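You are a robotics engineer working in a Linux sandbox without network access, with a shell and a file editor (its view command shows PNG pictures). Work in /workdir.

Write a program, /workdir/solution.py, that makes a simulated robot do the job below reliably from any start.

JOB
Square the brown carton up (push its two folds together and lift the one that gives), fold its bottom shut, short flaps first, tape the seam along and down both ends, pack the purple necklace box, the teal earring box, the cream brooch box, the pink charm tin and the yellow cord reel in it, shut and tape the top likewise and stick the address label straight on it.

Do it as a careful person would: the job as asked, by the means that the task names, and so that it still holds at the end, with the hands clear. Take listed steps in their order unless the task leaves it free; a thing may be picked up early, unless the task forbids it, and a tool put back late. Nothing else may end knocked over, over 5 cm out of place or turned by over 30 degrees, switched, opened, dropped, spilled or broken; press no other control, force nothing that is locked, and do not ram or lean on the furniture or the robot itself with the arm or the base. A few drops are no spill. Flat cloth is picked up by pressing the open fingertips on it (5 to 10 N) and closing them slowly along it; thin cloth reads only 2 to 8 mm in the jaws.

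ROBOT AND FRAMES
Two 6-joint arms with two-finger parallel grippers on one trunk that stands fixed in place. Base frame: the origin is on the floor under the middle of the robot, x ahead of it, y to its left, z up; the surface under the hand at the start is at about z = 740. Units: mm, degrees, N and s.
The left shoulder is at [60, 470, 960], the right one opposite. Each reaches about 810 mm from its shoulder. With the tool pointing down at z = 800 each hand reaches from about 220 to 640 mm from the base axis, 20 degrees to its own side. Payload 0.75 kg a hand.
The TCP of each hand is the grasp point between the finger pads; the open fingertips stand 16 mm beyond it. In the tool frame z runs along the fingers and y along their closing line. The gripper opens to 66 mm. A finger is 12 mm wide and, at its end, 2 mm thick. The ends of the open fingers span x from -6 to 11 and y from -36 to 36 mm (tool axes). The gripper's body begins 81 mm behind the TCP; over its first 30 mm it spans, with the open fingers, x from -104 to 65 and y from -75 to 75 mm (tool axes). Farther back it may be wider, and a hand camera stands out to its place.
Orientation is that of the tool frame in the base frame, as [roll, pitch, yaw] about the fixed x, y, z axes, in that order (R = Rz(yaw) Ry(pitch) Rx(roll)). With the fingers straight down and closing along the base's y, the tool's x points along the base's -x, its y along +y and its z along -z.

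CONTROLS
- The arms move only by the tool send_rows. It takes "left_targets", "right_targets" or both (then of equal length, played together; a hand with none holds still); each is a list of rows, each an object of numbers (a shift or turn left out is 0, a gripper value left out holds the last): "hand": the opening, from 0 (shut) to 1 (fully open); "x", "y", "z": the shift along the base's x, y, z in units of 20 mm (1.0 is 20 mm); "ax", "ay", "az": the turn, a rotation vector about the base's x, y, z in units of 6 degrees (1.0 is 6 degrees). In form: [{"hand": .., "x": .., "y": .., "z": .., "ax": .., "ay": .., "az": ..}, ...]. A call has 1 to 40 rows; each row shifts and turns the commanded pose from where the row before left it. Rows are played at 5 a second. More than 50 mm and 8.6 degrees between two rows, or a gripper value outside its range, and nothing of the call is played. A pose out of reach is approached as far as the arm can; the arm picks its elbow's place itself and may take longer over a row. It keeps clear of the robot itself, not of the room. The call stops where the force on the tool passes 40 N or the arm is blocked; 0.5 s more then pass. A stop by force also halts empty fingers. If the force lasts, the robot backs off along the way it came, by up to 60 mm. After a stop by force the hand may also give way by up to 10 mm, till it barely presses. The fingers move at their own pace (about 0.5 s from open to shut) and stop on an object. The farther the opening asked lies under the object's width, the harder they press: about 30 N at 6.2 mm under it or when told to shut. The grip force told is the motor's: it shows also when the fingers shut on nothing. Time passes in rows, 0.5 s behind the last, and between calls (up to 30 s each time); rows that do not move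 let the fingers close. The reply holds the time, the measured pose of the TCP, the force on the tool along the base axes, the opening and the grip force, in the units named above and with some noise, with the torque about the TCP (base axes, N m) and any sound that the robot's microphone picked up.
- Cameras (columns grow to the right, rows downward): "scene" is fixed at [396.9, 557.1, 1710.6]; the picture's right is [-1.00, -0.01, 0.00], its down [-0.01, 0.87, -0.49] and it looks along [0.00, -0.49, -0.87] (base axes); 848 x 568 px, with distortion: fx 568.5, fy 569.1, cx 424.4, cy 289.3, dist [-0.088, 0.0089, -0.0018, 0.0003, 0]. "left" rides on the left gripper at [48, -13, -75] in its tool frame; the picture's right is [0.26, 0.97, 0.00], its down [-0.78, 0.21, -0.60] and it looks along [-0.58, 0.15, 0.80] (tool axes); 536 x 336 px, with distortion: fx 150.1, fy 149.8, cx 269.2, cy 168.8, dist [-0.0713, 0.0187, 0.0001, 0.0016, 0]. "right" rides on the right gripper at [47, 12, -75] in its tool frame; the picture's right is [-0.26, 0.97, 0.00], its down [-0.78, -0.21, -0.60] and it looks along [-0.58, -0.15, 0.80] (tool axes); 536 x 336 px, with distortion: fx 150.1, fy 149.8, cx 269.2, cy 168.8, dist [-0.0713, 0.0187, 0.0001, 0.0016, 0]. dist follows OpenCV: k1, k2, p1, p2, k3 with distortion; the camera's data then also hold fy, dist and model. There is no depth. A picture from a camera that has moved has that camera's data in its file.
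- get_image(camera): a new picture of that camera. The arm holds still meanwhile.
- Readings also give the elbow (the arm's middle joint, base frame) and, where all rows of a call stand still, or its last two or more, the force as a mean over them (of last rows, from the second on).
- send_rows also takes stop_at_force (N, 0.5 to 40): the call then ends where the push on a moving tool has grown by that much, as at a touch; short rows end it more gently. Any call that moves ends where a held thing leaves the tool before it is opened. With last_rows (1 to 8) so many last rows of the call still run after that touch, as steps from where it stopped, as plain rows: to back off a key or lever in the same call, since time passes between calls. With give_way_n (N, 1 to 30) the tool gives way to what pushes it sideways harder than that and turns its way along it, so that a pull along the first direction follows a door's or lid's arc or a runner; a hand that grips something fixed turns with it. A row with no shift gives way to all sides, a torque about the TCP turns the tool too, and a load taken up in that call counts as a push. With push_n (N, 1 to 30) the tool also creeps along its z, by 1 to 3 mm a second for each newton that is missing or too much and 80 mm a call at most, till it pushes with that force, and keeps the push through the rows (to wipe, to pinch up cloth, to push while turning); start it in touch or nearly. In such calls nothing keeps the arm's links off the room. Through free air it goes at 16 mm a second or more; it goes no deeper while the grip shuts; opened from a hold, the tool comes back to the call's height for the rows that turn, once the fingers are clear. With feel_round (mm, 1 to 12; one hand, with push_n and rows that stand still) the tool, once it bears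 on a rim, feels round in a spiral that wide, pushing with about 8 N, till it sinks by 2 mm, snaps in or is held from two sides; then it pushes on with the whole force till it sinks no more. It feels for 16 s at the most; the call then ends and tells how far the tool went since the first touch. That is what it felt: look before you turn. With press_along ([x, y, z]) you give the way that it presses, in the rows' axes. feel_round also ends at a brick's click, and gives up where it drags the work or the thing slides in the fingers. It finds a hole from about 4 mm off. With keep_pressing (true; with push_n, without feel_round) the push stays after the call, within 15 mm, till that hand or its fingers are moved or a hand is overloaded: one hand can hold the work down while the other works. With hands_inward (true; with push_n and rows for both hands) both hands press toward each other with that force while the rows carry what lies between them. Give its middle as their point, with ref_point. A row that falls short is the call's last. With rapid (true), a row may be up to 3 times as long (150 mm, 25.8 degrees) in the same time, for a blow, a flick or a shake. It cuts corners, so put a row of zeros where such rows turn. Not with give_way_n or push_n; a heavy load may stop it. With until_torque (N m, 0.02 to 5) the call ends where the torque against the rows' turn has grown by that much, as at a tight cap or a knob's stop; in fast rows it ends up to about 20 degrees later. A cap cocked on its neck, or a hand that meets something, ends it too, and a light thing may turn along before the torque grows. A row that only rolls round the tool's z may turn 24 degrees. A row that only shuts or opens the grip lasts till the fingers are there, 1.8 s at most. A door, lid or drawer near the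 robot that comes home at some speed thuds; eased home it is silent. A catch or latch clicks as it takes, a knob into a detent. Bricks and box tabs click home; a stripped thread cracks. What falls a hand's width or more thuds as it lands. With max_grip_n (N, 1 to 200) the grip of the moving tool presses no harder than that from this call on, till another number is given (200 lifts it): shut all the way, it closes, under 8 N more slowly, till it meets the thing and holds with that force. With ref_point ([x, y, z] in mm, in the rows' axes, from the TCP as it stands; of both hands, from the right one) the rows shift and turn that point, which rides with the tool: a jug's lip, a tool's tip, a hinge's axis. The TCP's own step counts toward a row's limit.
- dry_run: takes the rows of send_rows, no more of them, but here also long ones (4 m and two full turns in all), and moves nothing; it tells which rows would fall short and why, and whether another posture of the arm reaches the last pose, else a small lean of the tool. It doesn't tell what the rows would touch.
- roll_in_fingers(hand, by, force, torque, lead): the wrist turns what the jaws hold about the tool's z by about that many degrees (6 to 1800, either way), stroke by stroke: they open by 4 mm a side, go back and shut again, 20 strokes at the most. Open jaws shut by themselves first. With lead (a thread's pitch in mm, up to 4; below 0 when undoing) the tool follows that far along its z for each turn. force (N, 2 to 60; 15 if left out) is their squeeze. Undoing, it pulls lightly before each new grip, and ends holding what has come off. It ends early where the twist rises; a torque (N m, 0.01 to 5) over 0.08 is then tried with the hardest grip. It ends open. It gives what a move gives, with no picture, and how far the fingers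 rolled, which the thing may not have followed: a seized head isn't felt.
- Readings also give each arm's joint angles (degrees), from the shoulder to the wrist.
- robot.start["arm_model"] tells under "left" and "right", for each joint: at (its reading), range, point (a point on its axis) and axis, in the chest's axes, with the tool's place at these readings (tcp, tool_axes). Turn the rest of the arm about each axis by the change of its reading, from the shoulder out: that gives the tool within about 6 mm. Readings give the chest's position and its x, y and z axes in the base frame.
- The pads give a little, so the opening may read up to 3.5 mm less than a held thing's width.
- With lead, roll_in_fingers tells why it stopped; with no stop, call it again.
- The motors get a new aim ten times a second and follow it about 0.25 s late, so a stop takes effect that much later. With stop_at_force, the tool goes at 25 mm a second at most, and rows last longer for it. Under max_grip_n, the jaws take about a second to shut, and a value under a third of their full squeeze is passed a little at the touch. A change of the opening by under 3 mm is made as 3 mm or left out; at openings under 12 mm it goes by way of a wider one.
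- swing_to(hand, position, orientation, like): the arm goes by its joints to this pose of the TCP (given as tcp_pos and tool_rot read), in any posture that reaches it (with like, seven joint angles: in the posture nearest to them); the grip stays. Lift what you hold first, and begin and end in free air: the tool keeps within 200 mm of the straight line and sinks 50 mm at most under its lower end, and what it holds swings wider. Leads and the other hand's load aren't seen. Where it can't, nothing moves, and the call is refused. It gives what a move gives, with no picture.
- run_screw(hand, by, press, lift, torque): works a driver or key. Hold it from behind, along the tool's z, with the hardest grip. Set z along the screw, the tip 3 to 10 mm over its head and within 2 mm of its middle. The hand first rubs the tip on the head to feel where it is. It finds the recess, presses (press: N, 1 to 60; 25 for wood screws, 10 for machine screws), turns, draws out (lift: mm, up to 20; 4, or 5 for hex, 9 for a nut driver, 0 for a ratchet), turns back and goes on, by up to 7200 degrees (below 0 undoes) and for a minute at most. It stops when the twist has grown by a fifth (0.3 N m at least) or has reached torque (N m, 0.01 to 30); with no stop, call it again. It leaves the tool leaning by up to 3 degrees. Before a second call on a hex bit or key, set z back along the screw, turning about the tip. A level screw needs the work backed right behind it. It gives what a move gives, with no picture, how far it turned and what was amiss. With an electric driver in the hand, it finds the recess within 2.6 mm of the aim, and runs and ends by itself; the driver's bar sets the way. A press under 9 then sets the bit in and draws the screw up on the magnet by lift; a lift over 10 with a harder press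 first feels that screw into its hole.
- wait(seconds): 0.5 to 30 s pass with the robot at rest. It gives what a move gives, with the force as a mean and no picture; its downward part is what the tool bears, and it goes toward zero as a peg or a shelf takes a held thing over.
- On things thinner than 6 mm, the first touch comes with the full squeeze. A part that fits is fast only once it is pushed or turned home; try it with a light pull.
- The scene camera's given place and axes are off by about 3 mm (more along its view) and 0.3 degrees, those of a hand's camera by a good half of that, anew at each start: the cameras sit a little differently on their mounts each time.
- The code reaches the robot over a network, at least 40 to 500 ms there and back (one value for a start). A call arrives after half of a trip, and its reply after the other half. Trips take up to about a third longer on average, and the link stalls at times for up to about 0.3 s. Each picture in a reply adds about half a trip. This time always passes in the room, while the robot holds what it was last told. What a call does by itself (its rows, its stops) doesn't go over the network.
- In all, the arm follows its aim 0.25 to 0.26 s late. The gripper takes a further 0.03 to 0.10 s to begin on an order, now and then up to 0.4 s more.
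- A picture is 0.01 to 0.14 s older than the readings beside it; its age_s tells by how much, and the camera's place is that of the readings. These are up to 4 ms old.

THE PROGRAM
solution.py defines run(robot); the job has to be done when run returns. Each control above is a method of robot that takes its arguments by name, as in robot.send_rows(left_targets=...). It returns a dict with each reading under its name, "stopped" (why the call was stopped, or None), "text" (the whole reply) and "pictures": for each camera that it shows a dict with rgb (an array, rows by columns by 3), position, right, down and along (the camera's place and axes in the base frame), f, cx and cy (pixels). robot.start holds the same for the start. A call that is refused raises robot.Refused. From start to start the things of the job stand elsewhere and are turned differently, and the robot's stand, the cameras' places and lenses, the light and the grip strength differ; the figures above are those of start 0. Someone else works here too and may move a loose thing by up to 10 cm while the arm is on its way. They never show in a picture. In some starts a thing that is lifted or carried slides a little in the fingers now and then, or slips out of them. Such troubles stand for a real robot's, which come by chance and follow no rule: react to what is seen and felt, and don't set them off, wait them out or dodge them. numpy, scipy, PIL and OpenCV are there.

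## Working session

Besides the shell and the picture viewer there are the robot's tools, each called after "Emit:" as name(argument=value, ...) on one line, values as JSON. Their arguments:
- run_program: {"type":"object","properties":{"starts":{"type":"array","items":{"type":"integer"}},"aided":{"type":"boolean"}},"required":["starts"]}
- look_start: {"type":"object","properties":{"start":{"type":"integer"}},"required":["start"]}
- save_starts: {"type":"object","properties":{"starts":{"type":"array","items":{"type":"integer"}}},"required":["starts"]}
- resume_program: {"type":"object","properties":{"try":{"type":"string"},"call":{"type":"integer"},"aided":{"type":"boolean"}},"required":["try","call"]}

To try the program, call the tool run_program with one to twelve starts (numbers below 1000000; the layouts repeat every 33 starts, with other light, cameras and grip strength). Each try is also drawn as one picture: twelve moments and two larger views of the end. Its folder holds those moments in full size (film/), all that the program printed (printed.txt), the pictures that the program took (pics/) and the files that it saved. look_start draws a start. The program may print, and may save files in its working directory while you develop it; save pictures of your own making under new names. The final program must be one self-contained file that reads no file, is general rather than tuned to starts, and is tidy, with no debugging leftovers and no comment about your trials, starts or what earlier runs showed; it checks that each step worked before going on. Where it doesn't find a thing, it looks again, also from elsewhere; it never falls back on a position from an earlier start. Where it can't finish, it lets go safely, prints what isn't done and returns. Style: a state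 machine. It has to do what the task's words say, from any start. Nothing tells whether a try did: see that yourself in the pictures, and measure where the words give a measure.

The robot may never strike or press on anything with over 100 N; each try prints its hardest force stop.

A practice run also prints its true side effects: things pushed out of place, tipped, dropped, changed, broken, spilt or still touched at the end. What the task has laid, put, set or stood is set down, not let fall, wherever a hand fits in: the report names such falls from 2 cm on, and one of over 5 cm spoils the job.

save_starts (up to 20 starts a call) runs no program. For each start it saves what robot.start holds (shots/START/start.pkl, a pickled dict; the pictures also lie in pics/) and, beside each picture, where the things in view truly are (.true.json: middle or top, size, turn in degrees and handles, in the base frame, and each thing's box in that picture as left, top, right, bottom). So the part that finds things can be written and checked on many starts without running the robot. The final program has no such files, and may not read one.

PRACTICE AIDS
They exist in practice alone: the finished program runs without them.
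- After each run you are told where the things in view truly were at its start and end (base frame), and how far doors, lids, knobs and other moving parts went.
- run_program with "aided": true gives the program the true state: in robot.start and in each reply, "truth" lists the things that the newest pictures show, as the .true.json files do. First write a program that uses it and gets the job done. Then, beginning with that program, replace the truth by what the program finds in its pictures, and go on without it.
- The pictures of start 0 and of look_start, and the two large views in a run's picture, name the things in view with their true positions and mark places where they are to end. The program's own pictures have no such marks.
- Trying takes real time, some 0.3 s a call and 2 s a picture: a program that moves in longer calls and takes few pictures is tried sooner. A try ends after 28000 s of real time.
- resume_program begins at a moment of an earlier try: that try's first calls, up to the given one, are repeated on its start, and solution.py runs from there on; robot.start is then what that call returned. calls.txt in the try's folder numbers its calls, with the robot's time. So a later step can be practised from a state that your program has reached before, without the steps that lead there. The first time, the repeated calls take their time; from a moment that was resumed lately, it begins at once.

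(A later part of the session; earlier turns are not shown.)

View /workdir/v/m.png

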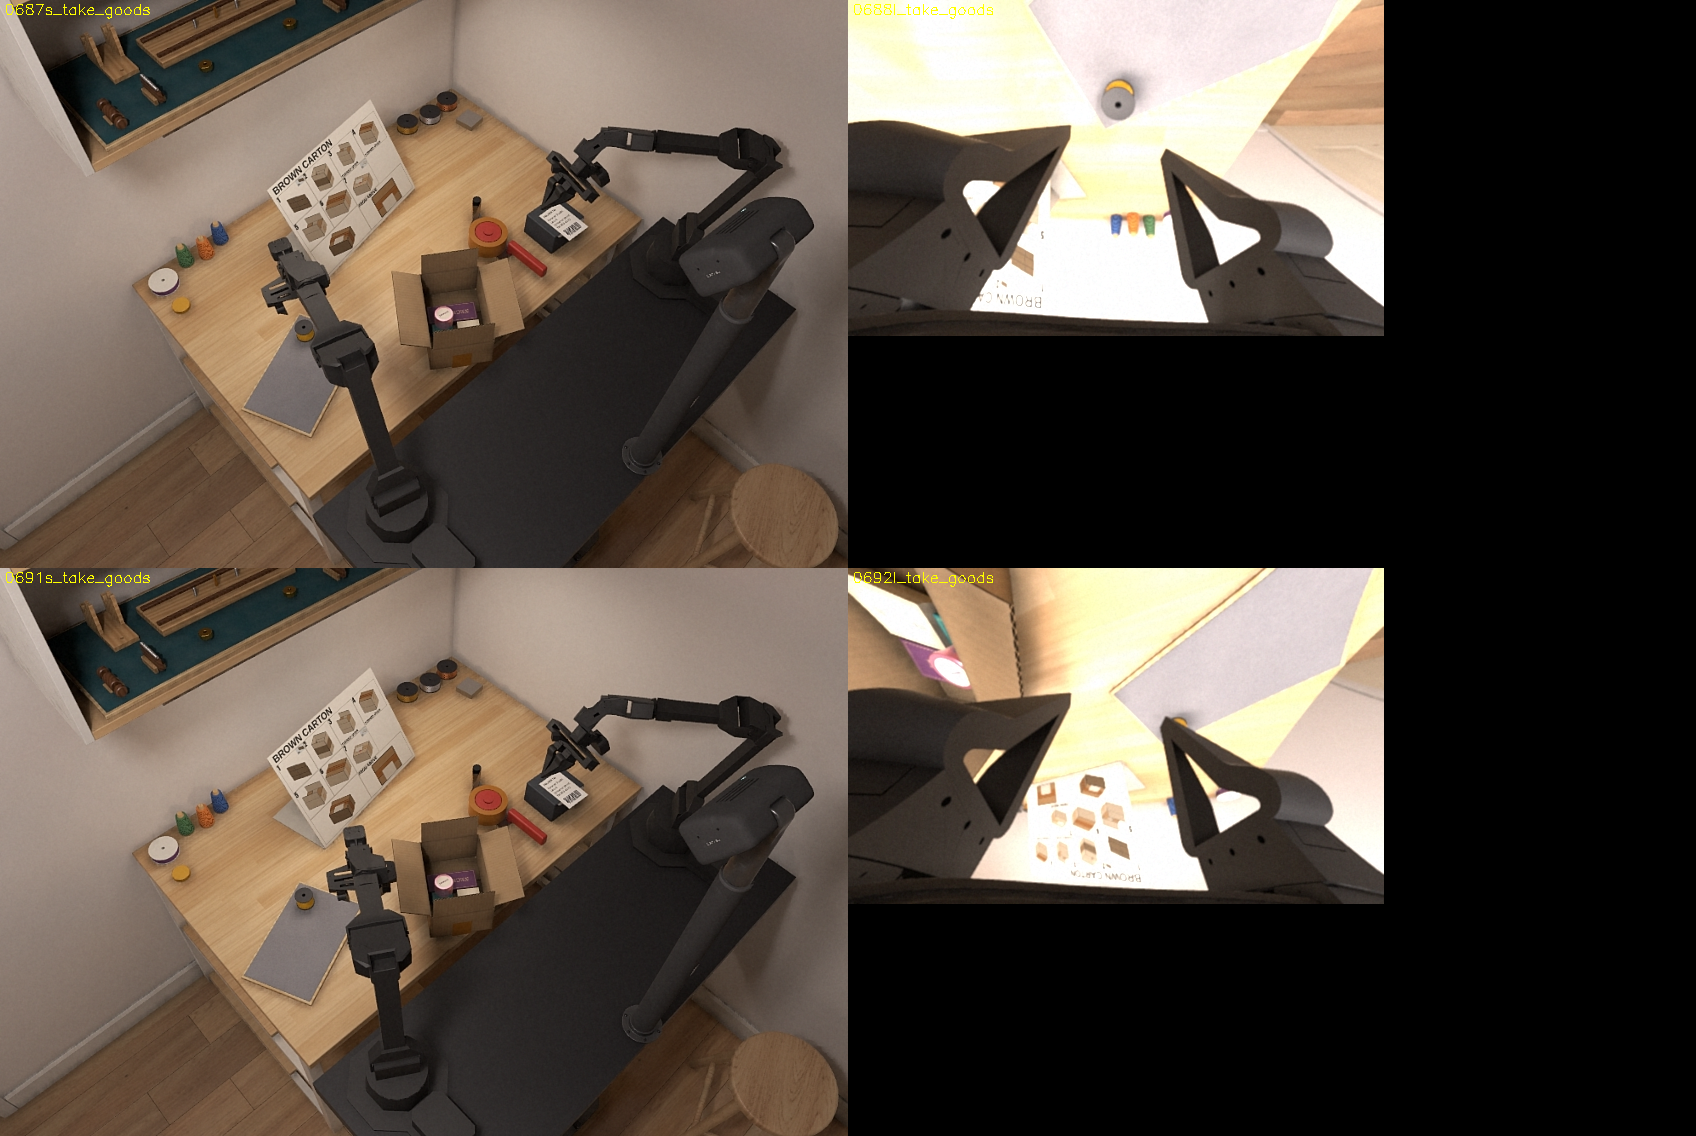

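```bash
cd /workdir; cat src/sight.py | sed -n 1,80p; cat src/edges.py
```

```text
from ways import *

# ---------------------------------------------------------------- pictures


def nudge(v):
    """The small motion given by three shifts and three turns."""
    return pose(v[:3], from_rotvec(v[3:]))


def own_fingers(opening):
    """Clouds of points that fill the fingers with their holders, as the hand's own camera sees them."""
    holder = block((-27, 27), (8, 42), (-72, -44)).frame(100)
    return [(P + [0, opening / 2, 0]) * [1, s, 1] for s in (1, -1) for P in (FINGER, holder)] + [PALM[0].frame(100)]


class View:
    """One picture with its lens, its place and the pixels that the robot hides."""

    def __init__(self, camera, picture, arms, error):
        self.camera = camera
        self.rgb = np.asarray(picture["rgb"], np.float32)
        self.f, self.c = vec(picture["f"], picture.get("fy", picture["f"])), vec(picture["cx"], picture["cy"]) - 0.5
        self.dist = np.array(picture.get("dist", np.zeros(5)), float)
        u, _, vt = np.linalg.svd(np.column_stack([picture["right"], picture["down"], picture["along"]]))
        self.T = self.told = pose(picture["position"], u @ vt)
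        self.soft = cv2.GaussianBlur(self.rgb, (0, 0), 0.7)
        self.log = np.log(self.soft + 12)
        self.free = np.ones(self.rgb.shape[:2], np.uint8)
        if camera in SIDE:
            arm = arms[camera]
            self.q, self.seat = arm.q.copy(), inv(forward(camera, arm.q)[0]) @ self.told
            self.hide([apply(arm.raw, P) for P in own_fingers(arm.jaws)], 6)
        self.T = arms["left"].stand @ self.place(arms[camera].offsets if camera in SIDE else None, error)
        self.hide([box.frame(200) for side, arm in arms.items() if side != camera for box in body(arm, arm.q, False)], 8)

    def place(self, offsets, error):
        """Where the camera was, given what the joints misread and how the camera sits off its mount."""
        return (forward(self.camera, self.q + offsets)[0] @ self.seat if self.camera in SIDE else self.told) @ nudge(error)

    def project(self, P, T=None):
        Q = apply(inv(self.T if T is None else T), P)
        z = np.maximum(Q[..., 2], np.hypot(Q[..., 0], Q[..., 1]) / 4 + 1e-6)
        x, y = Q[..., 0] / z, Q[..., 1] / z
        k1, k2, p1, p2, k3 = self.dist
        r = np.minimum(x * x + y * y, 5.0)
        g = 1 + r * (k1 + r * (k2 + r * k3))
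        return np.stack([x * g + 2 * p1 * x * y + p2 * (r + 2 * x * x), y * g + p1 * (r + 2 * y * y) + 2 * p2 * x * y], -1) * self.f + self.c

    def hide(self, clouds, margin):
        for P in clouds:
            if (apply(inv(self.T), P)[:, 2] > 0).any():
                hull = cv2.convexHull(np.round(self.project(P)).astype(np.int32))
                cv2.fillConvexPoly(self.free, hull, 0)
                cv2.polylines(self.free, [hull], True, 0, 2 * margin)

    def sample(self, image, uv, smooth=cv2.INTER_LINEAR):
        if not uv.size:
            return np.zeros(uv.shape[:-1] + image.shape[2:])
        flat = np.asarray(uv, np.float32).reshape(-1, uv.shape[-2], 2)
        return cv2.remap(image, flat, None, smooth).reshape(uv.shape[:-1] + image.shape[2:])

    def sees(self, uv):
        return (self.sample(self.free, uv, cv2.INTER_NEAREST) > 0) & (np.abs(uv - vec(*self.free.shape[::-1]) / 2) < vec(*self.free.shape[::-1]) / 2 - 3).all(-1)

    def rectified(self, plane, cell):
        """The picture as it would lie on a flat box, and where it shows that box sharply enough."""
        size = np.ceil(2 * plane.half[:2] / cell).astype(int)
        P = apply(plane.T, np.dstack([*np.meshgrid(*map(np.arange, size)), np.zeros(size[::-1])]) * cell - plane.half * [1, 1, 0])
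        uv = self.project(P)
        coarse = np.minimum(*(np.linalg.norm(np.gradient(uv, axis=axis), axis=-1) for axis in (0, 1))) < cell / 7
        return self.sample(self.log, uv), self.sees(uv) & ~coarse


# ---------------------------------------------------------------- calibration

TABLE_TOP = block((200, 900), (-680, 560), (755, 755))
POSTER = block((0, 360), (-320, 260), (0, 0), pose((690, 0, TABLE), rot(Y, -65)))


from sight import *

# ---------------------------------------------------------------- fitting shapes to pictures

Fit = collections.namedtuple("Fit", "x score share")
STEPS = np.arange(-16, 17)


class Edges:
    """The edges of a shape that some pictures show, and how they move in them with the unknowns of the shape and the cameras."""

    def __init__(self, views, shape, x, others, spacing, places=None):
        boxes = shape(x)
        units = [unit_edges(tuple(np.round(2 * box.half / spacing).astype(int)), box.drum) for box in boxes]
        variants = [x] + [x + d for d in np.eye(len(x)) / 100]
        clouds = [np.vstack([apply(box.T, rows[:, 0] * box.half) for box, rows in zip(shape(y), units)]) for y in variants]
        seats = np.array([places(y) if places else [view.T for view in views] for y in variants])
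        way, *faces = np.vstack([rows[:, 1:] @ box.T[:3, :3].T for box, rows in zip(boxes, units)]).transpose(1, 0, 2)
        P, self.sights, slopes, scales = clouds[0], [], [np.zeros((0, len(x)))], [np.zeros(0)]
        for view, seat in zip(views, seats.swapaxes(0, 1)):
            eye = seat[0, :3, 3]
            far = np.linalg.norm(P - eye, axis=1)
            first, second = (((eye - P) * face).sum(1) > 0 for face in faces)
            shown = (first != second) | first & ((faces[0] * faces[1]).sum(1) < 0.5)
            shown &= view.sees(view.project(P, seat[0])) & (np.abs((way * (P - eye)).sum(1)) < 0.95 * far)
            for box in boxes + list(others):
                shown[shown] = ~box.hides(eye, P[shown])
            if shown.any():
                uv, *moved = (view.project(cloud[shown], T) for cloud, T in zip(clouds, seat))
                normal = (view.project(P[shown] + way[shown] / 10, seat[0]) - uv) @ [[0, 1], [-1, 0]]
                normal /= np.linalg.norm(normal, axis=1, keepdims=True) + 1e-9
                self.sights.append((view, uv, normal))
                slopes.append(((np.reshape(moved, (-1,) + uv.shape) - uv) * normal).sum(-1).T * 100)
                scales.append(view.f[0] / far[shown])
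        self.slopes = np.vstack(slopes)
        self.slack = np.hypot(0.7, 0.8 * np.concatenate(scales))

    def strengths(self, step):
        """How strong an edge lies at each of some steps across each point, from 0 to 1."""
        out, done = [np.zeros((0, len(STEPS)))], 0
        for view, uv, normal in self.sights:
            stride = step[done:done + len(uv), None, None]
            line = uv[:, None] + normal[:, None] * stride * STEPS[:, None]
            across, along = normal[:, None] * np.maximum(stride / 2, 0.75), normal[:, None] @ [[0, 1], [-1, 0]]
            a, b = (sum(view.sample(view.soft, line + across * sign + along * k) for k in (-2, 0, 2)) / 3 for sign in (1, -1))
            change = (a - b) / ((a + b).mean(1, keepdims=True) / 2 + 12)
            out.append(np.sqrt(3 * change.var(-1) + change.mean(-1) ** 2) * view.sees(line))
            done += len(uv)
        change = np.vstack(out)
        return change / (change + 0.12)

    def crests(self):
        """Where the pictures have edges near each point, in units of its slack, and how strong they are."""
        strength = self.strengths(self.slack / 2)
        before, here, after = strength[:, :-2], strength[:, 1:-1], strength[:, 2:]
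        shift = (after - before) / (2 * np.maximum(2 * here - before - after, 1e-6))
        return (STEPS[1:-1] + np.clip(shift, -0.5, 0.5)) / 2, np.where((here > before) & (here >= after) & (np.minimum(before, after) > 0), here, 0)

    def gains(self, loose=1.0):
        """For each point, how much better than by chance it lies on an edge."""
        offs, heights = self.crests()
        on, *beside = ((heights * np.exp(-0.5 * ((offs - by) / loose) ** 2)).max(1) for by in (0, -6, -4, 4, 6))
        return on - np.mean(beside, axis=0)


def polish(views, shape, x, stiffness, others, spacing, places=None):
    """Draws a shape onto the edges that lie near it, while a stiffness holds its unknowns toward nought."""
    for loose in (1.8, 1.0):
        edges = Edges(views, shape, x, others, spacing, places)
        offs, heights = edges.crests()
        slopes, move = edges.slopes / edges.slack[:, None], 0 * x
        for _ in range(6):
            off = offs - (slopes @ move)[:, None]
            near = heights * np.exp(-0.5 * (off / loose) ** 2)
            pick = np.arange(len(off)), near.argmax(1)
            weighted = slopes * near[pick][:, None]
            move += np.linalg.solve(weighted.T @ slopes + stiffness, weighted.T @ off[pick] - stiffness @ (x + move))
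        x = x + move
    return x


def fit(views, shape, spread, others=(), spacing=12.0, rounds=3):
    """Finds the unknowns, each within its spread of nought, that lay a shape's edges on those in the pictures."""
    spread = np.asarray(spread, float)
    x, rng = np.zeros(len(spread)), np.random.default_rng(0)
    for reach in (spread / 15 ** (k / rounds) for k in range(rounds)):
        edges = Edges(views, shape, x, others, spacing)
        if len(edges.slack) < 6:
            return Fit(x, 0.0, 0.0)
        step = np.maximum(np.abs(edges.slopes) @ reach / 14, 0.6)
        table = cv2.GaussianBlur(cv2.dilate(edges.strengths(step), np.ones((1, 1 + 2 * (len(x) > 3)))), (5, 1), 1.0)
        tries = np.vstack([0 * x, rng.uniform(-reach, reach, (min(12 ** len(x), 6000), len(x)))])
        cells = np.clip(np.rint(tries @ edges.slopes.T / step).astype(int) - STEPS[0], 0, len(STEPS) - 1)
        x = x + tries[table[np.arange(len(step)), cells].sum(1).argmax()]
    x = polish(views, shape, x, np.diag(4 / spread ** 2), others, spacing)
    gains = Edges(views, lambda _: shape(x), x[:0], others, spacing).gains()
    return Fit(x, gains.sum(), gains.sum() / (len(gains) + 10))


def slid(T, x):
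    """A pose slid over the table and turned about the upright through its own middle."""
    return pose(T[:3, 3] + [x[0], x[1], 0], rot(Z, x[2]) @ T[:3, :3])
```

```bash
cd /workdir; cut -c1-200 runs/108_start35/log.txt | tail -60; grep -n -B6 -A12 STOP runs/108_start43/log.txt | cut -c1-200; nproc
```

```text
[67] t=145 square
    [80] {l:448.1,159.1,745.3 r:342.0,-213.1,747.0} [16, 8]
    [81] {l:448.1,159.1,745.3 r:341.8,-209.7,744.2} [16, 12]
    [82] {l:448.1,159.1,745.3 r:342.1,-206.2,744.6} [16, 13]
    [83] {l:448.1,159.1,745.3 r:344.1,-202.5,745.0} [16, 13]
    [84] {l:448.0,156.8,745.8 r:343.7,-198.3,745.9} [18, 16]
    [87] pinched {l:745.3 r:742.7} {l:436.4,157.8,746.4 r:336.0,-197.3,756.9} [20, 16]
    [104] c=483,-40,818 yaw=90 th=87 fl=0,0,0,0 off=8/0 0.23 
[105] t=213 stand_up
    [105] chose 3 14.2
    [122] c=353,-14,867 yaw=90 th=88 fl=-0,-0,-0,-1 off=3/0 0.21+ 
[123] t=262 fold_short
    [123] chose 6 3.2
    [153] c=354,-11,867 yaw=91 th=88 fl=-2,105,-2,105 off=3/0 0.25 
[154] t=349 drag
    [154] chose 3 15.2
    [169] c=368,-62,867 yaw=144 th=87 fl=-1,101,-1,100 off=2/2 0.27 
[170] t=372 fold_long
    [170] chose 6 13.5
    [194] c=371,-61,867 yaw=142 th=88 fl=50,98,52,97 off=3/3 0.29 
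[195] t=423 line_up
    [195] slide -1000.0
line_up: a hand cannot reach its place
[196] t=424 recover
    [207] c=371,-61,867 yaw=142 th=88 fl=50,98,50,96 off=0/0 0.32 
    [212] c=371,-61,867 yaw=142 th=88 fl=50,98,51,96 off=0/0 0.30 
[213] t=443 line_up
    [213] slide -1000.0
line_up: a hand cannot reach its place
[214] t=444 recover
    [225] c=371,-61,867 yaw=142 th=88 fl=50,98,50,97 off=0/0 0.31 
    [230] c=371,-62,867 yaw=142 th=88 fl=50,98,51,96 off=0/0 0.29 
[231] t=463 line_up
    [231] slide -1000.0
line_up: a hand cannot reach its place
[232] t=464 recover
    [243] c=371,-61,867 yaw=142 th=88 fl=50,98,50,96 off=0/0 0.30 
    [248] c=371,-62,867 yaw=142 th=88 fl=50,98,51,96 off=0/0 0.29 
[249] t=483 line_up
    [249] slide -1000.0
line_up: a hand cannot reach its place
[250] t=484 recover
    [261] c=371,-61,867 yaw=142 th=88 fl=50,98,50,97 off=0/0 0.31 
    [266] c=371,-61,867 yaw=142 th=88 fl=50,98,52,97 off=0/0 0.29 
[267] t=503 line_up
    [267] slide -1000.0
line_up: a hand cannot reach its place
[268] t=504 recover
    [279] c=371,-61,867 yaw=142 th=88 fl=50,97,50,96 off=0/0 0.31 
    [284] c=371,-61,867 yaw=142 th=88 fl=50,98,51,96 off=0/0 0.31 
[285] t=523 line_up
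    [285] slide -1000.0
line_up: a hand cannot reach its place
[286] t=524 recover
    [297] c=371,-61,867 yaw=142 th=88 fl=50,98,50,96 off=0/0 0.31 
    [302] c=371,-62,867 yaw=142 th=88 fl=50,98,51,96 off=0/0 0.29 
[303] t=543 line_up
[304] t=543 give_up
[305] t=544 finish
Not done: taping the bottom, packing the necklace box, packing the earring box, packing the brooch box, packing the charm tin, packing the cord reel, taping the top, sticking the label on.
36-[222] t=505 tape_seam
37-    [224] roll ((104.0, 11.5, 172.0),) 0.0 10 rips 1 F 22.1
38-    [225] roll ((22, 11.5, 163.42),) 0.0 10 rips 5 F 16.1
39-    [235] roll ((22, 11.5, 163.42),) 0.0 10 rips 1 F 22.0
40-    [237] roll ((-100.0, 11.5, 150.0),) 0.0 10 rips 7 F 22.0
41-[238] t=554 tape_near_end
42:    [245] STOP stopped in row 6 (right hand): the force on the tool passed its limit at 40 N (the reading
43-tape_near_end: stopped in row 6 (right hand): the force on the tool passed its limit at 40 N
44-[246] t=569 recover
45-    [255] c=367,-63,867 yaw=143 th=87 fl=90,95,90,95 off=3/1 0.19+ 
46-[256] t=587 return_gun
47-    [257] heard: snap
48-    [274] astray 11.1 0.2
49-    [280] c=367,-62,867 yaw=143 th=88 fl=90,95,90,95 off=1/0 0.24 
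50-[281] t=632 fetch_gun
51-    [286] chose 0 8.0
52-    [298] gun 21.9 6.2
53-[304] t=671 hold_flaps
54-[313] t=700 tape_far_end
2
```

```bash
cd /workdir; cat src/room.py; cat src/ways.py
```

```text
from arms import *

# ---------------------------------------------------------------- room

PLATFORM = block((-500, 180), (-600, 600), (600, 833), name="platform")
LEVER = vec(8, 7, 6, 2.5, 3.5, 1.5)        # about how many mm of the hand's way one degree of each joint makes
ROAMING = np.array([[-110, -70, 25, -165, 10, -168], [110, 68, 165, 165, 118, 168]], float)
REACH = 590.0
GIRTH = np.r_[85, np.full(12, 40)]          # the radius of the arm at its elbow, and elsewhere


def other(side):
    return "left" if side == "right" else "right"


def body(arm, q=None, loaded=True):
    """An arm with what it holds, as boxes."""
    q = arm.aimed if q is None else q
    _, elbow, wrist = forward(arm.side, q + arm.offsets)
    parts = PALM + finger_boxes(arm.opening) + [part.moved(arm.hold) for part in (arm.load.parts if arm.load and loaded else ())]
    T = arm.true(q)
    return [part.moved(T, "hand") for part in parts] + [beam(shoulder(arm.side), elbow, 100), beam(elbow, wrist, 70)]


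def off_line(P, a, b):
    """How far points (rows, points, 3) lie from one line piece for each row."""
    a, d = a[:, None], (b - a)[:, None]
    s = np.clip(((P - a) * d).sum(-1) / (d * d).sum(-1), 0, 1)
    return np.linalg.norm(P - a - s[..., None] * d, axis=-1).min(1)


class Room:
    """What stands where, and how the arms get past it."""

    def __init__(self, arms):
        self.arm = arms
        self.things = {}

    def boxes(self, but=()):
        held = [arm.load for arm in self.arm.values()]
        out = [PLATFORM] + [box for thing in self.things.values() if not any(thing is load for load in held) for box in thing.boxes()]
        return [box for box in out if not any(word in box.name for word in but)]

    def clearance(self, side, Q, boxes, opening=None, most=60.0):
        """For rows of joint readings, how near the arm comes to some boxes, and the hand to its own arm."""
        arm = self.arm[side]
        T, elbow, wrist = forward(side, np.atleast_2d(Q) + arm.offsets)
        local = [fingers(arm.opening if opening is None else opening), PALM_POINTS]
        local = np.vstack(local + [apply(arm.hold, part.frame()) for part in (arm.load.parts if arm.load else ())])
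        P = apply(arm.stand, local @ T[:, :3, :3].transpose(0, 2, 1) + T[:, None, :3, 3])
        middle = P.mean(1)
        radius = np.linalg.norm(local - local.mean(0), axis=1).max()
        limbs = np.concatenate([np.linspace(elbow, wrist, 9, axis=1), np.linspace(shoulder(side), elbow, 7, axis=1)[:, 3:]], 1)
        outer = P[:, local[:, 2] > -150]
        base = np.tile(shoulder(side), (len(T), 1))
        out = np.minimum.reduce([np.full(len(T), most), 2 * (off_line(outer, elbow, wrist) - 25),
                                 off_line(outer, base, elbow) - 50, off_line(P, base, base - Z * 120) - 75])
        for box in boxes:
            near = box.distance(middle) < radius + out
            if near.any():
                out[near] = np.minimum(out[near], box.distance(P[near]).min(1))
            out = np.minimum(out, (box.distance(limbs) - (GIRTH if box.name != "hand" else 40)).min(1))
        return out

    def ease(self, side, Q):
        """How far, in about mm, joint readings are from the ends of the arm's range."""
        Q = np.atleast_2d(Q)
        reach = np.linalg.norm(forward(side, Q + self.arm[side].offsets)[2] - shoulder(side), axis=1)
        return min((REACH - reach.max()) / 2, (JOINT_HI - 3 - Q).min(), (Q - JOINT_LO - 3).min(), Q[:, 4].min() - 8)

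    def rate(self, ways, but=(), opening=None, boxes=None):
        """The least room that one or both hands have along lists of poses; very low if they cannot follow them."""
        runs = {side: [self.arm[side].solve(T) for T in way] for side, way in ways.items()}
        if any(q is None for run in runs.values() for q in run):
            return -1000.0
        runs = {side: np.array(run) for side, run in runs.items()}
        if any(np.abs(np.diff(run, axis=0)).max(initial=0) > 150 for run in runs.values()):
            return -500.0
        boxes = self.boxes(but) if boxes is None else boxes
        least = min(min(self.ease(side, run), self.clearance(side, run, boxes, opening).min()) for side, run in runs.items())
        if len(runs) == 2:
            for left, right in zip(runs["left"], runs["right"]):
                least = min(least, self.clearance("left", left, body(self.arm["right"], right), opening)[0] / 2)
        return least

    def ways_out(self, side, q):
        """Joint readings a little way back, up and to the arm's own side."""
        arm = self.arm[side]
        T = arm.true(q)
        ways = (-T[:3, 2], Z, unit(Z - T[:3, 2] + 1e-6), unit(Z + Y * SIDE[side]), Y * SIDE[side])
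        out = [arm.solve(shifted(T, way * by)) for way in ways for by in (40, 90)]
        return [far for far in out if far is not None and np.abs(far - q).max() < 60]

    def route(self, side, goal, boxes):
        """Joint readings that lead to a goal past some boxes, as wide of them as can be."""
        for margin, attempts in ((22, 150), (15, 400), (8, 800)):
            if path := self.search(side, goal, boxes, float(margin), attempts):
                return path
        raise Trouble(f"the {side} arm finds no clear way")

    def search(self, side, goal, boxes, margin, attempts):
        start = self.arm[side].aimed
        ends = np.array([start, goal])
        room = self.clearance(side, ends, boxes) - 2

        def clear(a, b):
            Q = np.linspace(a, b, 2 + int(np.linalg.norm((b - a) * LEVER) / 16))
            need = np.minimum(margin, (room + 0.12 * np.linalg.norm((Q[:, None] - ends) * LEVER, axis=2)).min(1))
            return all(np.all(self.clearance(side, Q[k::4], boxes, most=margin) >= need[k::4]) for k in (1, 3, 0, 2) if k < len(Q))

        if clear(start, goal):
            return [goal]
        rng = np.random.default_rng(1)
        trees = [[[q]] + [[q, out] for out in self.ways_out(side, q) if clear(q, out)] for q in ends]
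        for attempt in range(attempts):
            grown, met = trees[attempt % 2], trees[1 - attempt % 2]
            spread = 100 + min(2 * attempt, 300)
            middle = start + rng.random() * (goal - start) if rng.random() < 0.6 else grown[rng.integers(len(grown))][-1]
            aimed = middle + rng.normal(size=6) * spread / LEVER / 1.5 - vec(0, 8, 0, 0, 0, 0)
            aimed = np.clip(aimed, *ROAMING)
            branch = min(grown, key=lambda path: np.linalg.norm((path[-1] - aimed) * LEVER))
            q = branch[-1] + (aimed - branch[-1]) * min(1, rng.choice((220, 120, 50)) / (np.linalg.norm((aimed - branch[-1]) * LEVER) + 1e-6))
            if self.ease(side, q) < 0 or not clear(branch[-1], q):
                continue
            grown.append(branch + [q])
            link = min(met, key=lambda path: np.linalg.norm((path[-1] - q) * LEVER))
            if clear(q, link[-1]):
                path = grown[-1] + link[::-1]
                return self.shorten(path[::-1] if attempt % 2 else path, clear)[1:]
        return None

    @staticmethod
    def shorten(path, clear):
        out, i = path[:1], 0
        while i < len(path) - 1:
            i = next(k for k in range(len(path) - 1, i, -1) if k == i + 1 or clear(path[i], path[k]))
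            out.append(path[i])
        for share in (0.5, 0.5, 0.3):
            for k in range(1, len(out) - 1):
                q = out[k] + share * ((out[k - 1] + out[k + 1]) / 2 - out[k])
                if clear(out[k - 1], q) and clear(q, out[k + 1]):
                    out[k] = q
        return out

    def inset(self, name, P):
        """How far points lie inside the rim of the table or the board, as seen from above."""
        top = self.things[name].boxes()[0]
        return (top.half[:2] - np.abs(apply(inv(top.T), P)[:, :2])).min(1)

    def ground(self, box):
        """The height of what a box would stand on there; None if it would lie over a rim."""
        on_board, on_table = (self.inset(name, box.frame()) > 5 for name in ("board", "table"))
        return TABLE + 2 * SHAPES["board"][0].half[2] if on_board.all() else TABLE if on_table.all() and not on_board.any() else None

    def space(self, boxes, but=()):
        """How near some boxes come to the loose things in the room."""
        P = np.vstack([box.frame() for box in boxes])
        return min(box.distance(P).min() for box in self.boxes(("table",) + tuple(but)))


class Mover(Hands):
    """Hands that know the room."""

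    def __init__(self, robot):
        super().__init__(robot)
        self.room = Room(self.arm)

    def travel(self, left=None, right=None, jaws=None, but=(), step=45.0):
        """Takes one or both hands through free air to a pose."""
        goals = {side: self.arm[side].solve(T) for side, T in (("left", left), ("right", right)) if T is not None}
        if any(q is None for q in goals.values()):
            raise Trouble("a hand cannot reach its place")
        for side, opening in (jaws or {}).items():
            self.arm[side].opening = opening
        room, boxes = self.room, self.room.boxes(but)
        for _ in range(3):
            order = sorted(goals, key=lambda s: -room.clearance(s, goals[s], body(self.arm[other(s)]))[0])
            routes, at = {}, {side: arm.aimed for side, arm in self.arm.items()}
            for side in order:
                routes[side] = room.route(side, goals[side], boxes + body(self.arm[other(side)], at[other(side)]))
                at[side] = goals[side]
            runs = self.spread(routes, step)
            together = len(runs) == 2 and all(room.clearance("left", a, body(self.arm["right"], b))[0] > 45
                                              for a, b in zip(runs["left"], runs["right"]))
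            batches = [runs] if together else [self.spread({side: routes[side]}, step) for side in order]
            if not any(self.glide(batch, {s: o for s, o in (jaws or {}).items() if s in batch}) for batch in batches):
                break
        else:
            raise Trouble("an arm is stopped on its way")
        for side in goals:
            if self.arm[side].lost or gap(self.arm[side].at, self.arm[side].goal)[0] > 12:
                T = self.arm[side].goal
                self.arm[side].resync()
                self.free(**{side: T})
from room import *

# ---------------------------------------------------------------- ways of the hands

EDGE = vec(9, 0, 16)            # the edge of the fingertips that hooks under a fold
PINCH = vec(-34, 0, 0)          # where the label is held
SCOOP = 50.0                    # how far open the jaws come at the label
UPSIDE_DOWN, UPRIGHT = TABLE + HEIGHT / 2 + FLAP - 1, TABLE + HEIGHT / 2 + CARD / 2


def level(v):
    return unit(np.asarray(v) * [1, 1, 0])


def fingertips(p, R):
    return place(TIP, p, R)


def backed(T, by):
    return T @ pose(-Z * by)


def lying(crease, along, corner, roll):
    """The open tube on the crease between its front and right walls, with the front wall raised by roll."""
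    x = along * cosd(roll) + Z * sind(roll)
    R = np.column_stack([x, np.cross(np.cross(along, Z), x), np.cross(along, Z)])
    return Carton(pose(crease + R @ (vec(LENGTH - WIDTH * cosd(corner), WIDTH * sind(corner), 0) / 2), R), corner)


def even_roll(corner):
    """The roll at which both folds of a lying tube are level."""
    return math.degrees(math.atan2(WIDTH * sind(corner), LENGTH + WIDTH * cosd(corner)))


def folds(carton):
    half = vec(LENGTH + WIDTH * cosd(carton.corner), -WIDTH * sind(carton.corner), 0) / 2
    return {side: apply(carton.T, half * SIDE[side]) for side in SIDE}


def hooks(carton, leans, slack, heights=None):
    """Both hands with their fingertips under the folds of a lying tube."""
    along = np.cross(Z, level(carton.T[:3, 2]))
    out = {}
    for (side, p), lean in zip(folds(carton).items(), leans):
        way = along * SIDE[side]
        p = p + way * slack / 2
        p[2] = p[2] if heights is None else heights[side]
        out[side] = place(EDGE, p, aim(leaning(way, lean), x=-way))
    return out


def standing(place, seam, up):
    """The pose of the carton that stands on the table with one end up and its seam at this heading."""
    return pose((*place[:2], UPRIGHT if up == TOP else UPSIDE_DOWN), rot(Z, seam) @ np.diag([1, up, up]))


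def seam_frame(carton):
    """The middle of the standing carton's upper face, with x along the seam and away from the robot."""
    x = level(carton.T[:3, 0]) * (1 if carton.T[0, 0] > 0 else -1)
    return pose(carton.T[:3, 3] + Z * (HEIGHT + CARD) / 2, rot(Z, heading(x)))


def upper(carton):
    return TOP if carton.T[2, 2] > 0 else BOTTOM


def on_flap(carton, wall, angle, radius, R, out=3.0, aside=0.0):
    """Fingertips on the outer face of an upper flap that stands at this angle."""
    return fingertips(apply(carton.flap(upper(carton), wall, angle), (aside, out, radius)), R)


def tumble(carton, goal):
    """The carton on its way to a goal, a little above the table, and at last set down."""
    path = [carton.copy(blend(carton.T, goal, s)) for s in [*np.linspace(0, 1, 7), 1]]
    lows = [min(box.frame(300)[:, 2].min() for box in step.boxes()) for step in path]
    return [step.copy(shifted(step.T, Z * (TABLE + clear - low))) for step, low, clear in zip(path, lows, [12] * 7 + [-2])]


def clasp(carton, tilt, along):
    """Both hands with the ends of their fingers on the long walls. These hold only if they stand nearly square on them."""
    out = {}
    for side, roll, lean in (("left", 0, 4), ("right", 10, tilt)):
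        wall = carton.wall(carton.facing(Y * SIDE[side], LONG))
        R = aim(-level(wall[:3, 1]), x=-Z) @ rot(Z, roll) @ rot(Y, lean)
        out[side] = place((-4, 0, 16), apply(wall, Y * CARD / 2) + seam_frame(carton)[:3, :3] @ (along, 0, 15), R)
    return out


def withdrawn(poses, by):
    return {side: backed(T, by) for side, T in poses.items()}


def squeezing(poses, force):
    """Pushes of both hands toward each other."""
    way = unit(poses["right"][:3, 3] - poses["left"][:3, 3])
    return {side: way * SIDE[side] * force for side in SIDE}


def carried(poses, carton, path):
    """The poses of hands that hold the carton on its way."""
    return [{side: step.T @ inv(carton.T) @ T for side, T in poses.items()} for step in path]


def by_handle(along, lean, turn=0.0, aside=0.0):
    """The hand round the handle of the lying gun, in its frame."""
    return place((-4, 0, 16), (along, aside - 17, -26), rot(Z, turn) @ aim(leaning(-X, lean), x=X))


def gun_pose(seam, along, height, slant):
    """The tape gun with its roller over the seam; at a slant of 180 it hangs straight down."""
    x = Z * cosd(slant) + X * sind(slant)
    return seam @ place(ROLLER, (along, 0, height), np.column_stack([x, np.cross(-Y, x), -Y]))


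def together(poses):
    """Turns a list of poses for both hands into a list for each hand."""
    return {side: [both[side] for both in poses] for side in poses[0]}


def ends(ways, index):
    return {side: way[index] for side, way in ways.items()}


def lifted(poses, by):
    return {side: shifted(T, Z * by) for side, T in poses.items()}


def best(choices, rate, enough=15.0):
    """The first choice that leaves enough room, or else the one that leaves most."""
    top, winner = -1e9, None
    for choice in choices:
        room = rate(choice)
        if room > top:
            top, winner = room, choice
        if room >= enough:
            break
    return winner, top


def pinch(slant, sign):
    """The fingertips on the free end of the flat label, in its frame; they come at it aslant."""
    return fingertips(PINCH - Y * 0.4 * slant, rot(Z, slant) @ aim(X, x=Y * sign))


def scooping(pitch, slant, sign, bend, out=0.0):
    """The open hand with its lower finger under the label's free end, which it has bent up so far."""
    end = vec(-19, 0, 0) - rot(Y, bend) @ X * 38
    return pose(end, rot(Y, pitch)) @ shifted(pinch(slant, sign), (51 + 6 * bend / pitch, 0, SCOOP / 2 - out))


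def laying(angle):
    """The label's pinched end, seen at this angle from where its other end is to lie."""
    return place(PINCH, vec(57, 0, 3) + rot(Y, angle) @ (PINCH - X * 57), rot(Y, 40))


def dab(along, up, toward, lean, sign):
    """The open fingertips over the label's middle line, in its frame."""
    way = rot(Z, toward) @ X
    return fingertips((along, 0, up), aim(leaning(way, lean), x=way * sign))


def gaze(side, p, lean, toward, roll):
    """A pose to look from, given for the left hand and mirrored for the right."""
    way = rot(Z, toward * SIDE[side]) @ X
    return pose(np.multiply(p, [1, SIDE[side], 1]), rot(np.cross(way, Z), lean) @ rot(Z, roll * SIDE[side]) @ aim(-Z, x=X))


def watching(side, target, distance=350.0):
    """A hand that looks down at a point from its own side."""
    return place(Z * distance, target, aim(vec(0.2, -0.87 * SIDE[side], -1), x=Z))
```

```bash
cd /workdir; cat src/arms.py; cat src/mock.py
```

```text
from bodies import *

# ---------------------------------------------------------------- arms

FRICTION = vec(0.15, 0.42, 0.05, 0.15, 0.22, 0.2)      # degrees by which a moving joint trails its aim
LOAD_FRICTION = vec(0, 0.09, 0.13, 0, 0, 0)            # and per N m of its load
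SAG = vec(0, 0.16, 0.12, 0.45, 0.3, 0)                 # degrees per N m of gravity
GIVE = vec(0.355, 0.16, 0.12, 0.55, 0.3, 3.0)           # degrees per N m that the tool puts on its work


class Trouble(Exception):
    """A step did not work."""


def gravity(side, q):
    """Rough torque (N m) that the arm's own weight puts on each joint."""
    T, elbow, wrist = forward(side, q)
    axes = jacobian(side, q)[3:].T
    s = shoulder(side)
    masses = [((s + elbow) / 2, 0.8, 1), ((elbow + wrist) / 2, 0.9, 2), (wrist + T[:3, 2] * 90 - T[:3, 0] * 15, 0.9, 5)]
    return np.array([sum(axes[j] @ np.cross((c - p) / 1000, -9.81 * m * Z) for c, m, last in masses if j <= last)
                     for j, p in enumerate([s, s, elbow, wrist, wrist, wrist])])


class Arm:
    """One arm: turns true poses of the tool into commands, and its readings into true poses."""

    def __init__(self, side, reply):
        self.side = side
        self.offsets, self.stand = np.zeros(6), np.eye(4)
        self.read(reply)
        self.opening = OPEN
        self.drift = np.zeros(6)
        self.push = np.zeros(3)
        self.command = forward(side, self.q - SAG * gravity(side, self.q))[0]
        self.aimed = self.q.copy()
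        self.lost = False
        self.load, self.hold, self.weight = None, None, 0.0

    def read(self, reply):
        s = self.side
        self.raw = pose(reply[s + "_tcp_pos"], Rotation.from_euler("xyz", reply[s + "_tool_rot"], degrees=True).as_matrix())
        self.q = np.delete(np.array(reply[s + "_joint angles"], float), 2)
        self.force = np.array(reply.get(s + "_mean force", reply[s + "_force"]), float)
        self.jaws = reply[s + "_finger_gap"]
        self.squeeze = reply[s + "_gripper_force"]

    def true(self, q):
        return self.stand @ forward(self.side, q + self.offsets)[0]

    @property
    def at(self):
        """Where the tool truly is."""
        return self.true(self.q) @ inv(forward(self.side, self.q)[0]) @ self.raw

    @property
    def goal(self):
        """Where the tool was last sent."""
        return self.true(self.aimed)

    def solve(self, T):
        """Joint readings that put the tool at a true pose; None if it is out of reach."""
        q = inverse(self.side, inv(self.stand) @ T)
        if q is None:
            return None
        q -= self.offsets
        return q if np.all(q > JOINT_LO + [1, 1, 12, 1, 1, 1]) and np.all(q < JOINT_HI - 1.5) else None

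    def plan(self, run):
        """Commands for a run of joint readings and pushes, with friction and sag allowed for."""
        out, last, drift = [], self.aimed, self.drift
        for q, push in run:
            drift = np.clip(drift + (q - last) / 0.2, -1, 1)
            g = gravity(self.side, q)
            lead = drift * (FRICTION + LOAD_FRICTION * np.abs(g)) - SAG * g
            lead += GIVE * np.degrees((push + self.weight * Z) @ jacobian(self.side, q)[:3]) / 1000
            out.append((forward(self.side, q + lead)[0], q, drift, push))
            last = q
        return out

    def halted(self, way, reason):
        """A touch leaves the command on its way, as far as the tool got; other stops make it the measured pose."""
        if "measured one" in reason:
            self.command = self.raw.copy()
        else:
            fine = [blend(A, B, s) for A, B in zip(way, way[1:]) for s in np.linspace(0, 1, 8)]
            lead = way[0][:3, 3] - forward(self.side, self.aimed)[0][:3, 3]
            ahead = unit(way[-1][:3, 3] - way[0][:3, 3] + 1e-9)
            here = shifted(self.raw, lead - ahead * (lead @ ahead))
            self.command = min(fine, key=lambda T: np.dot(gap(T, here), (1, 0.5)))
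        self.aimed = self.q.copy()
        self.push = np.zeros(3)
        self.lost = True

    def resync(self):
        """In free air, what the tool is off its aim tells how far the robot's command has strayed."""
        aimed = forward(self.side, self.aimed)[0]
        self.command = pose(self.command[:3, 3] + self.raw[:3, 3] - aimed[:3, 3],
                            self.command[:3, :3] @ aimed[:3, :3].T @ self.raw[:3, :3])
        self.aimed = self.q.copy()
        self.lost = False


class Hands:
    """Moves one or both arms along true poses."""

    def __init__(self, robot):
        self.robot = robot
        self.reply = robot.start
        self.arm = {side: Arm(side, robot.start) for side in SIDE}
        self.heard = collections.Counter()

    def call(self, name, **arguments):
        try:
            reply = getattr(self.robot, name)(**arguments)
        except self.robot.Refused as refusal:
            raise Trouble(str(refusal)) from refusal
        if "t" in reply:
            self.reply = reply
            for arm in self.arm.values():
                arm.read(reply)
            self.heard.update(re.findall(r"\w+", " ".join(re.findall(r"heard: (.*)", reply["text"]))))
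        return reply

    def play(self, joints, jaws, in_step=False, **options):
        """Plays runs of joint readings, with the jaws set at once or in step with them. Gives the reason if the robot stopped."""
        plans = {s: self.arm[s].plan(run) for s, run in joints.items()}
        steps = {s: [] for s in plans}
        last = {s: self.arm[s].command for s in plans}
        for i in range(len(next(iter(plans.values())))):
            n = max(max(d / 48, a / 8.4) for d, a in (gap(last[s], plans[s][i][0]) for s in plans))
            n = max(1, math.ceil(n))
            for s in plans:
                steps[s] += [(blend(last[s], plans[s][i][0], (k + 1) / n),) + plans[s][i][1:] for k in range(n)]
                last[s] = plans[s][i][0]
        count = len(next(iter(steps.values())))
        openings = {s: [None] * count for s in steps}
        for s, opening in jaws.items():
            openings[s] = np.linspace(self.arm[s].opening if in_step else opening, opening, count + 1)[1:]
            self.arm[s].opening = opening
        size = math.ceil(count / math.ceil(count / 40))
        for i in range(0, count, size):
            ways = {s: [self.arm[s].command] + [step[0] for step in steps[s][i:i + size]] for s in steps}
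            rows = {s + "_targets": list(map(self.row, way, way[1:], openings[s][i:])) for s, way in ways.items()}
            reply = self.call("send_rows", **rows, **options)
            for s in steps:
                arm = self.arm[s]
                if reply["stopped"]:
                    arm.halted(ways[s], reply["stopped"])
                else:
                    arm.command, arm.aimed, arm.drift, arm.push = steps[s][i:i + size][-1]
            if reply["stopped"]:
                for arm in self.arm.values():
                    if "measured one" in reply["stopped"]:
                        arm.halted(None, reply["stopped"])
                return reply["stopped"]
        return None

    @staticmethod
    def row(A, B, opening):
        shift = (B[:3, 3] - A[:3, 3]) / 20
        turn = to_rotvec(B[:3, :3] @ A[:3, :3].T) / 6
        row = dict(zip(("x", "y", "z", "ax", "ay", "az"), (round(float(v), 5) for v in (*shift, *turn))))
        if opening is not None:
            row["hand"] = float(np.clip(opening / OPEN, 0, 1))
        return row

    def move(self, left=None, right=None, step=25.0, turn=7.0, jaws=None, rest=1, push=None, least=1, **options):
        """Takes the tools straight through true poses, at so many mm and degrees a row."""
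        jaws = jaws or {}
        ways = {s: w if isinstance(w, list) else [w] for s, w in (("left", left), ("right", right)) if w is not None}
        here = {s: self.arm[s].goal for s in SIDE if s in {*ways, *jaws, *(push or ())}}
        joints = {s: [self.arm[s].aimed] for s in here}
        for i in range(max([len(w) for w in ways.values()], default=0)):
            there = {s: ways[s][min(i, len(ways[s]) - 1)] if s in ways else here[s] for s in here}
            n = max(least, math.ceil(max(max(d / step, a / turn) for d, a in (gap(here[s], there[s]) for s in here)) - 1e-6))
            for s in here:
                for k in range(n):
                    T = blend(here[s], there[s], (k + 1) / n)
                    q = self.arm[s].solve(T)
                    if q is None:
                        raise Trouble(f"the {s} hand cannot reach {np.round(T[:3, 3])}")
                    joints[s].append(q)
            here = there
        runs = {}
        for s, run in joints.items():
            before = self.arm[s].push
            after = np.asarray((push or {}).get(s, before), float)
            run = run[1:] or run * least
            run = [(q, before + (after - before) * (k + 1) / len(run)) for k, q in enumerate(run)]
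            runs[s] = run + run[-1:] * rest
        if stopped := self.play(runs, jaws, **options):
            raise Trouble(stopped.partition(" (the")[0])

    def spread(self, routes, step):
        """Rows of joint readings, as many for each arm, that lead along routes."""
        runs = {s: [self.arm[s].aimed] for s in routes}
        for s, route in routes.items():
            for q in route:
                last = runs[s][-1]
                n = math.ceil(max(gap(forward(s, last)[0], forward(s, q)[0])[0], np.abs(q - last).max() * 5.5) / step)
                runs[s] += list(np.linspace(last, q, n + 1)[1:]) + [q]
        count = max(map(len, runs.values()))
        return {s: (run + run[-1:] * count)[1:count] for s, run in runs.items()}

    def glide(self, runs, jaws):
        return self.play({s: [(q, np.zeros(3)) for q in run] for s, run in runs.items()}, jaws)

    def grip(self, left=None, right=None, rest=3, **options):
        jaws = {s: v for s, v in (("left", left), ("right", right)) if v is not None}
        self.move(jaws=jaws, rest=rest, **options)

    def free(self, left=None, right=None, within=2.5, **options):
        """A move through free air that ends on the pose."""
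        ways = {s: w if isinstance(w, list) else [w] for s, w in (("left", left), ("right", right)) if w is not None}
        for attempt in range(3):
            self.move(**ways, **options)
            ways = {s: w[-1:] for s, w in ways.items() if gap(self.arm[s].at, w[-1])[0] > within or self.arm[s].lost}
            if not ways or attempt == 2:
                break
            for s in ways:
                self.arm[s].resync()
        for s, way in ways.items():
            if gap(self.arm[s].at, way[-1])[0] > 14:
                raise Trouble(f"the {s} hand stops {gap(self.arm[s].at, way[-1])[0]:.0f} mm short")

    def touch(self, way, most, left=None, right=None, **options):
        """From these poses the hands feel their way on, by so many mm at most. Tells whether all met something."""
        starts = {s: T for s, T in (("left", left), ("right", right)) if T is not None}
        self.move(**starts, step=6, **options)
        trail = {s: (self.arm[s].goal[:3, 3] - self.arm[s].at[:3, 3]) @ way for s in starts}
        for depth in np.arange(3, most + 1, 3):
            self.move(**{s: shifted(starts[s], way * depth) for s in trail}, rest=1)
            trail = {s: min(before, behind) for s, before in trail.items()
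                     if (behind := (self.arm[s].goal[:3, 3] - self.arm[s].at[:3, 3]) @ way) < min(before, 1.5) + 3.5}
            if not trail:
                return True
        return False
"""A kinematic stand-in for the robot, to check reach and clearance offline."""
from dev import *
class MockHands(Mover):
    n = 0; rows = 0
    def __init__(s, start):
        s.robot = None; s.reply = dict(start, text=''); s.arm = {side: Arm(side, start) for side in SIDE}; s.room = Room(s.arm); s.worst = {}; s.heard = collections.Counter()
    def play(s, joints, jaws, **o):
        for side, v in jaws.items(): s.arm[side].opening = v
        s.n += 1; s.rows += len(next(iter(joints.values()))) + 3
        for side, run in joints.items():
            a = s.arm[side]; Q = np.array([q for q, p in run])
            s.keep('ease ' + side[0], s.room.ease(side, Q))
            s.keep('jump ' + side[0], 40 - np.abs(np.diff(np.vstack([a.aimed, Q]), axis=0)).max())
            names = {}
            for b in s.room.boxes(('carton', 'table')): names.setdefault(b.name, []).append(b)
            s.keep('self ' + side[0], s.room.clearance(side, Q, []).min())
            for n, bs in names.items(): s.keep(n + ' ' + side[0], s.room.clearance(side, Q, bs, most=20).min() if s.room.clearance(side, Q, [], most=20).min() >= 20 else 99)
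            o = other(side); Qo = [q for q, p in joints[o]] if o in joints else [s.arm[o].aimed] * len(Q)
            s.keep('arms', min(s.room.clearance(side, Q[i], body(s.arm[o], Qo[i]))[0] for i in range(0, len(Q), 2)))
        for side, run in joints.items():
            a = s.arm[side]; a.aimed = run[-1][0].copy(); a.q = a.aimed.copy(); a.raw = forward(side, a.q)[0]; a.push = run[-1][1]
            a.jaws = a.opening; a.force = 0 * Z; a.lost = False
        s.heard.update(rip=3, snap=1)
    def touch(s, way, most, left=None, right=None, **o): return s.move(left=left, right=right) or True
    def keep(s, k, v): s.worst[k] = min(s.worst.get(k, 99), v)
    def show(s, *a, **k): pass
class MockEyes:
    def __init__(s, hands, truth): s.hands = hands; s.things = hands.room.things; s.truth = truth
    def look(s, *a): return [0]
    def survey(s, views):
        if 'carton' in s.truth: s.things.update(s.truth); return
        s.things.update(true_things(s.truth)); s.things['carton'] = carton_true(s.truth); s.things['easel'] = Thing('easel', pose((690, -50, TABLE)))
    def carton(s, *a, **k): return s.things['carton']
    def thing(s, *a): return True
    def held(s, *a, **k): return True
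    def tape_on(s, *a): return True
    def hanging(s, *a): return None
    def coloured(s, *a): return 0
    def label_on(s, v, T): return T
Job.seize = lambda s, w, *sides, **o: s.hands.grip(**{h: w for h in sides})
def layout(n):
    if os.path.exists(f'/workdir/layouts/{n}.pkl'): return pickle.load(open(f'/workdir/layouts/{n}.pkl', 'rb'))
    out = json.load(open(f'/workdir/layouts/{n}.json'))
    out.setdefault('red tape gun', dict(centre=[440, -305, 769], yaw=0))
    out.setdefault('brown carton', dict(centre=[457,46,742],yaw=-100))
    if 'grey project board' not in out:
        t=out['purple necklace box']; out['grey project board']=dict(centre=list(vec(*t['centre'][:2],745)+rot(Z,t['yaw'])@vec(5.3,-105.3,0)),yaw=t['yaw']+3)
    return out
def mock(n, until=('finish',), verbose=True, limit=8):
    hands = MockHands(pickle.load(open(f'/workdir/shots/{n}/start.pkl', 'rb'))); job = Job(hands, MockEyes(hands, layout(n))); job.note = (lambda *a: print('     ', *map(txt, a))) if 'NOTE' in os.environ else lambda *a: None
    seen = collections.Counter()
    while job.state and job.state not in until:
        hands.worst = {}; st = job.state; t = time.time(); r0 = hands.rows
        job.stage = st, len(job.taped), len(job.packed); job.tries[job.stage] += 1
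        try: job.state = getattr(job, st)()
        except Trouble as e: print(n, st, 'TROUBLE', e); break
        seen[st] += 1
        if st != 'check' and seen[st] > 9: print(n, st, 'LOOP'); break
        bad = {k: round(v) for k, v in hands.worst.items() if v < (limit if k[:4] != 'ease' else 2) and not ('goods' in st and k[:-2] in GOODS and v > -11) and k[:-2] not in dict(fetch_gun=['gun'], fetch_label=['label', 'feeder']).get(st, ())}
        if verbose or bad: print(n, st, bad, '%.1fs cpu, %.0f s' % (time.time() - t, (hands.rows - r0) / 5) if verbose else '')
    return job
if __name__ == '__main__':
    for n in eval(sys.argv[1]): mock(n, sys.argv[2].split(',') if len(sys.argv) > 2 else ('finish',), len(sys.argv) > 3)
```

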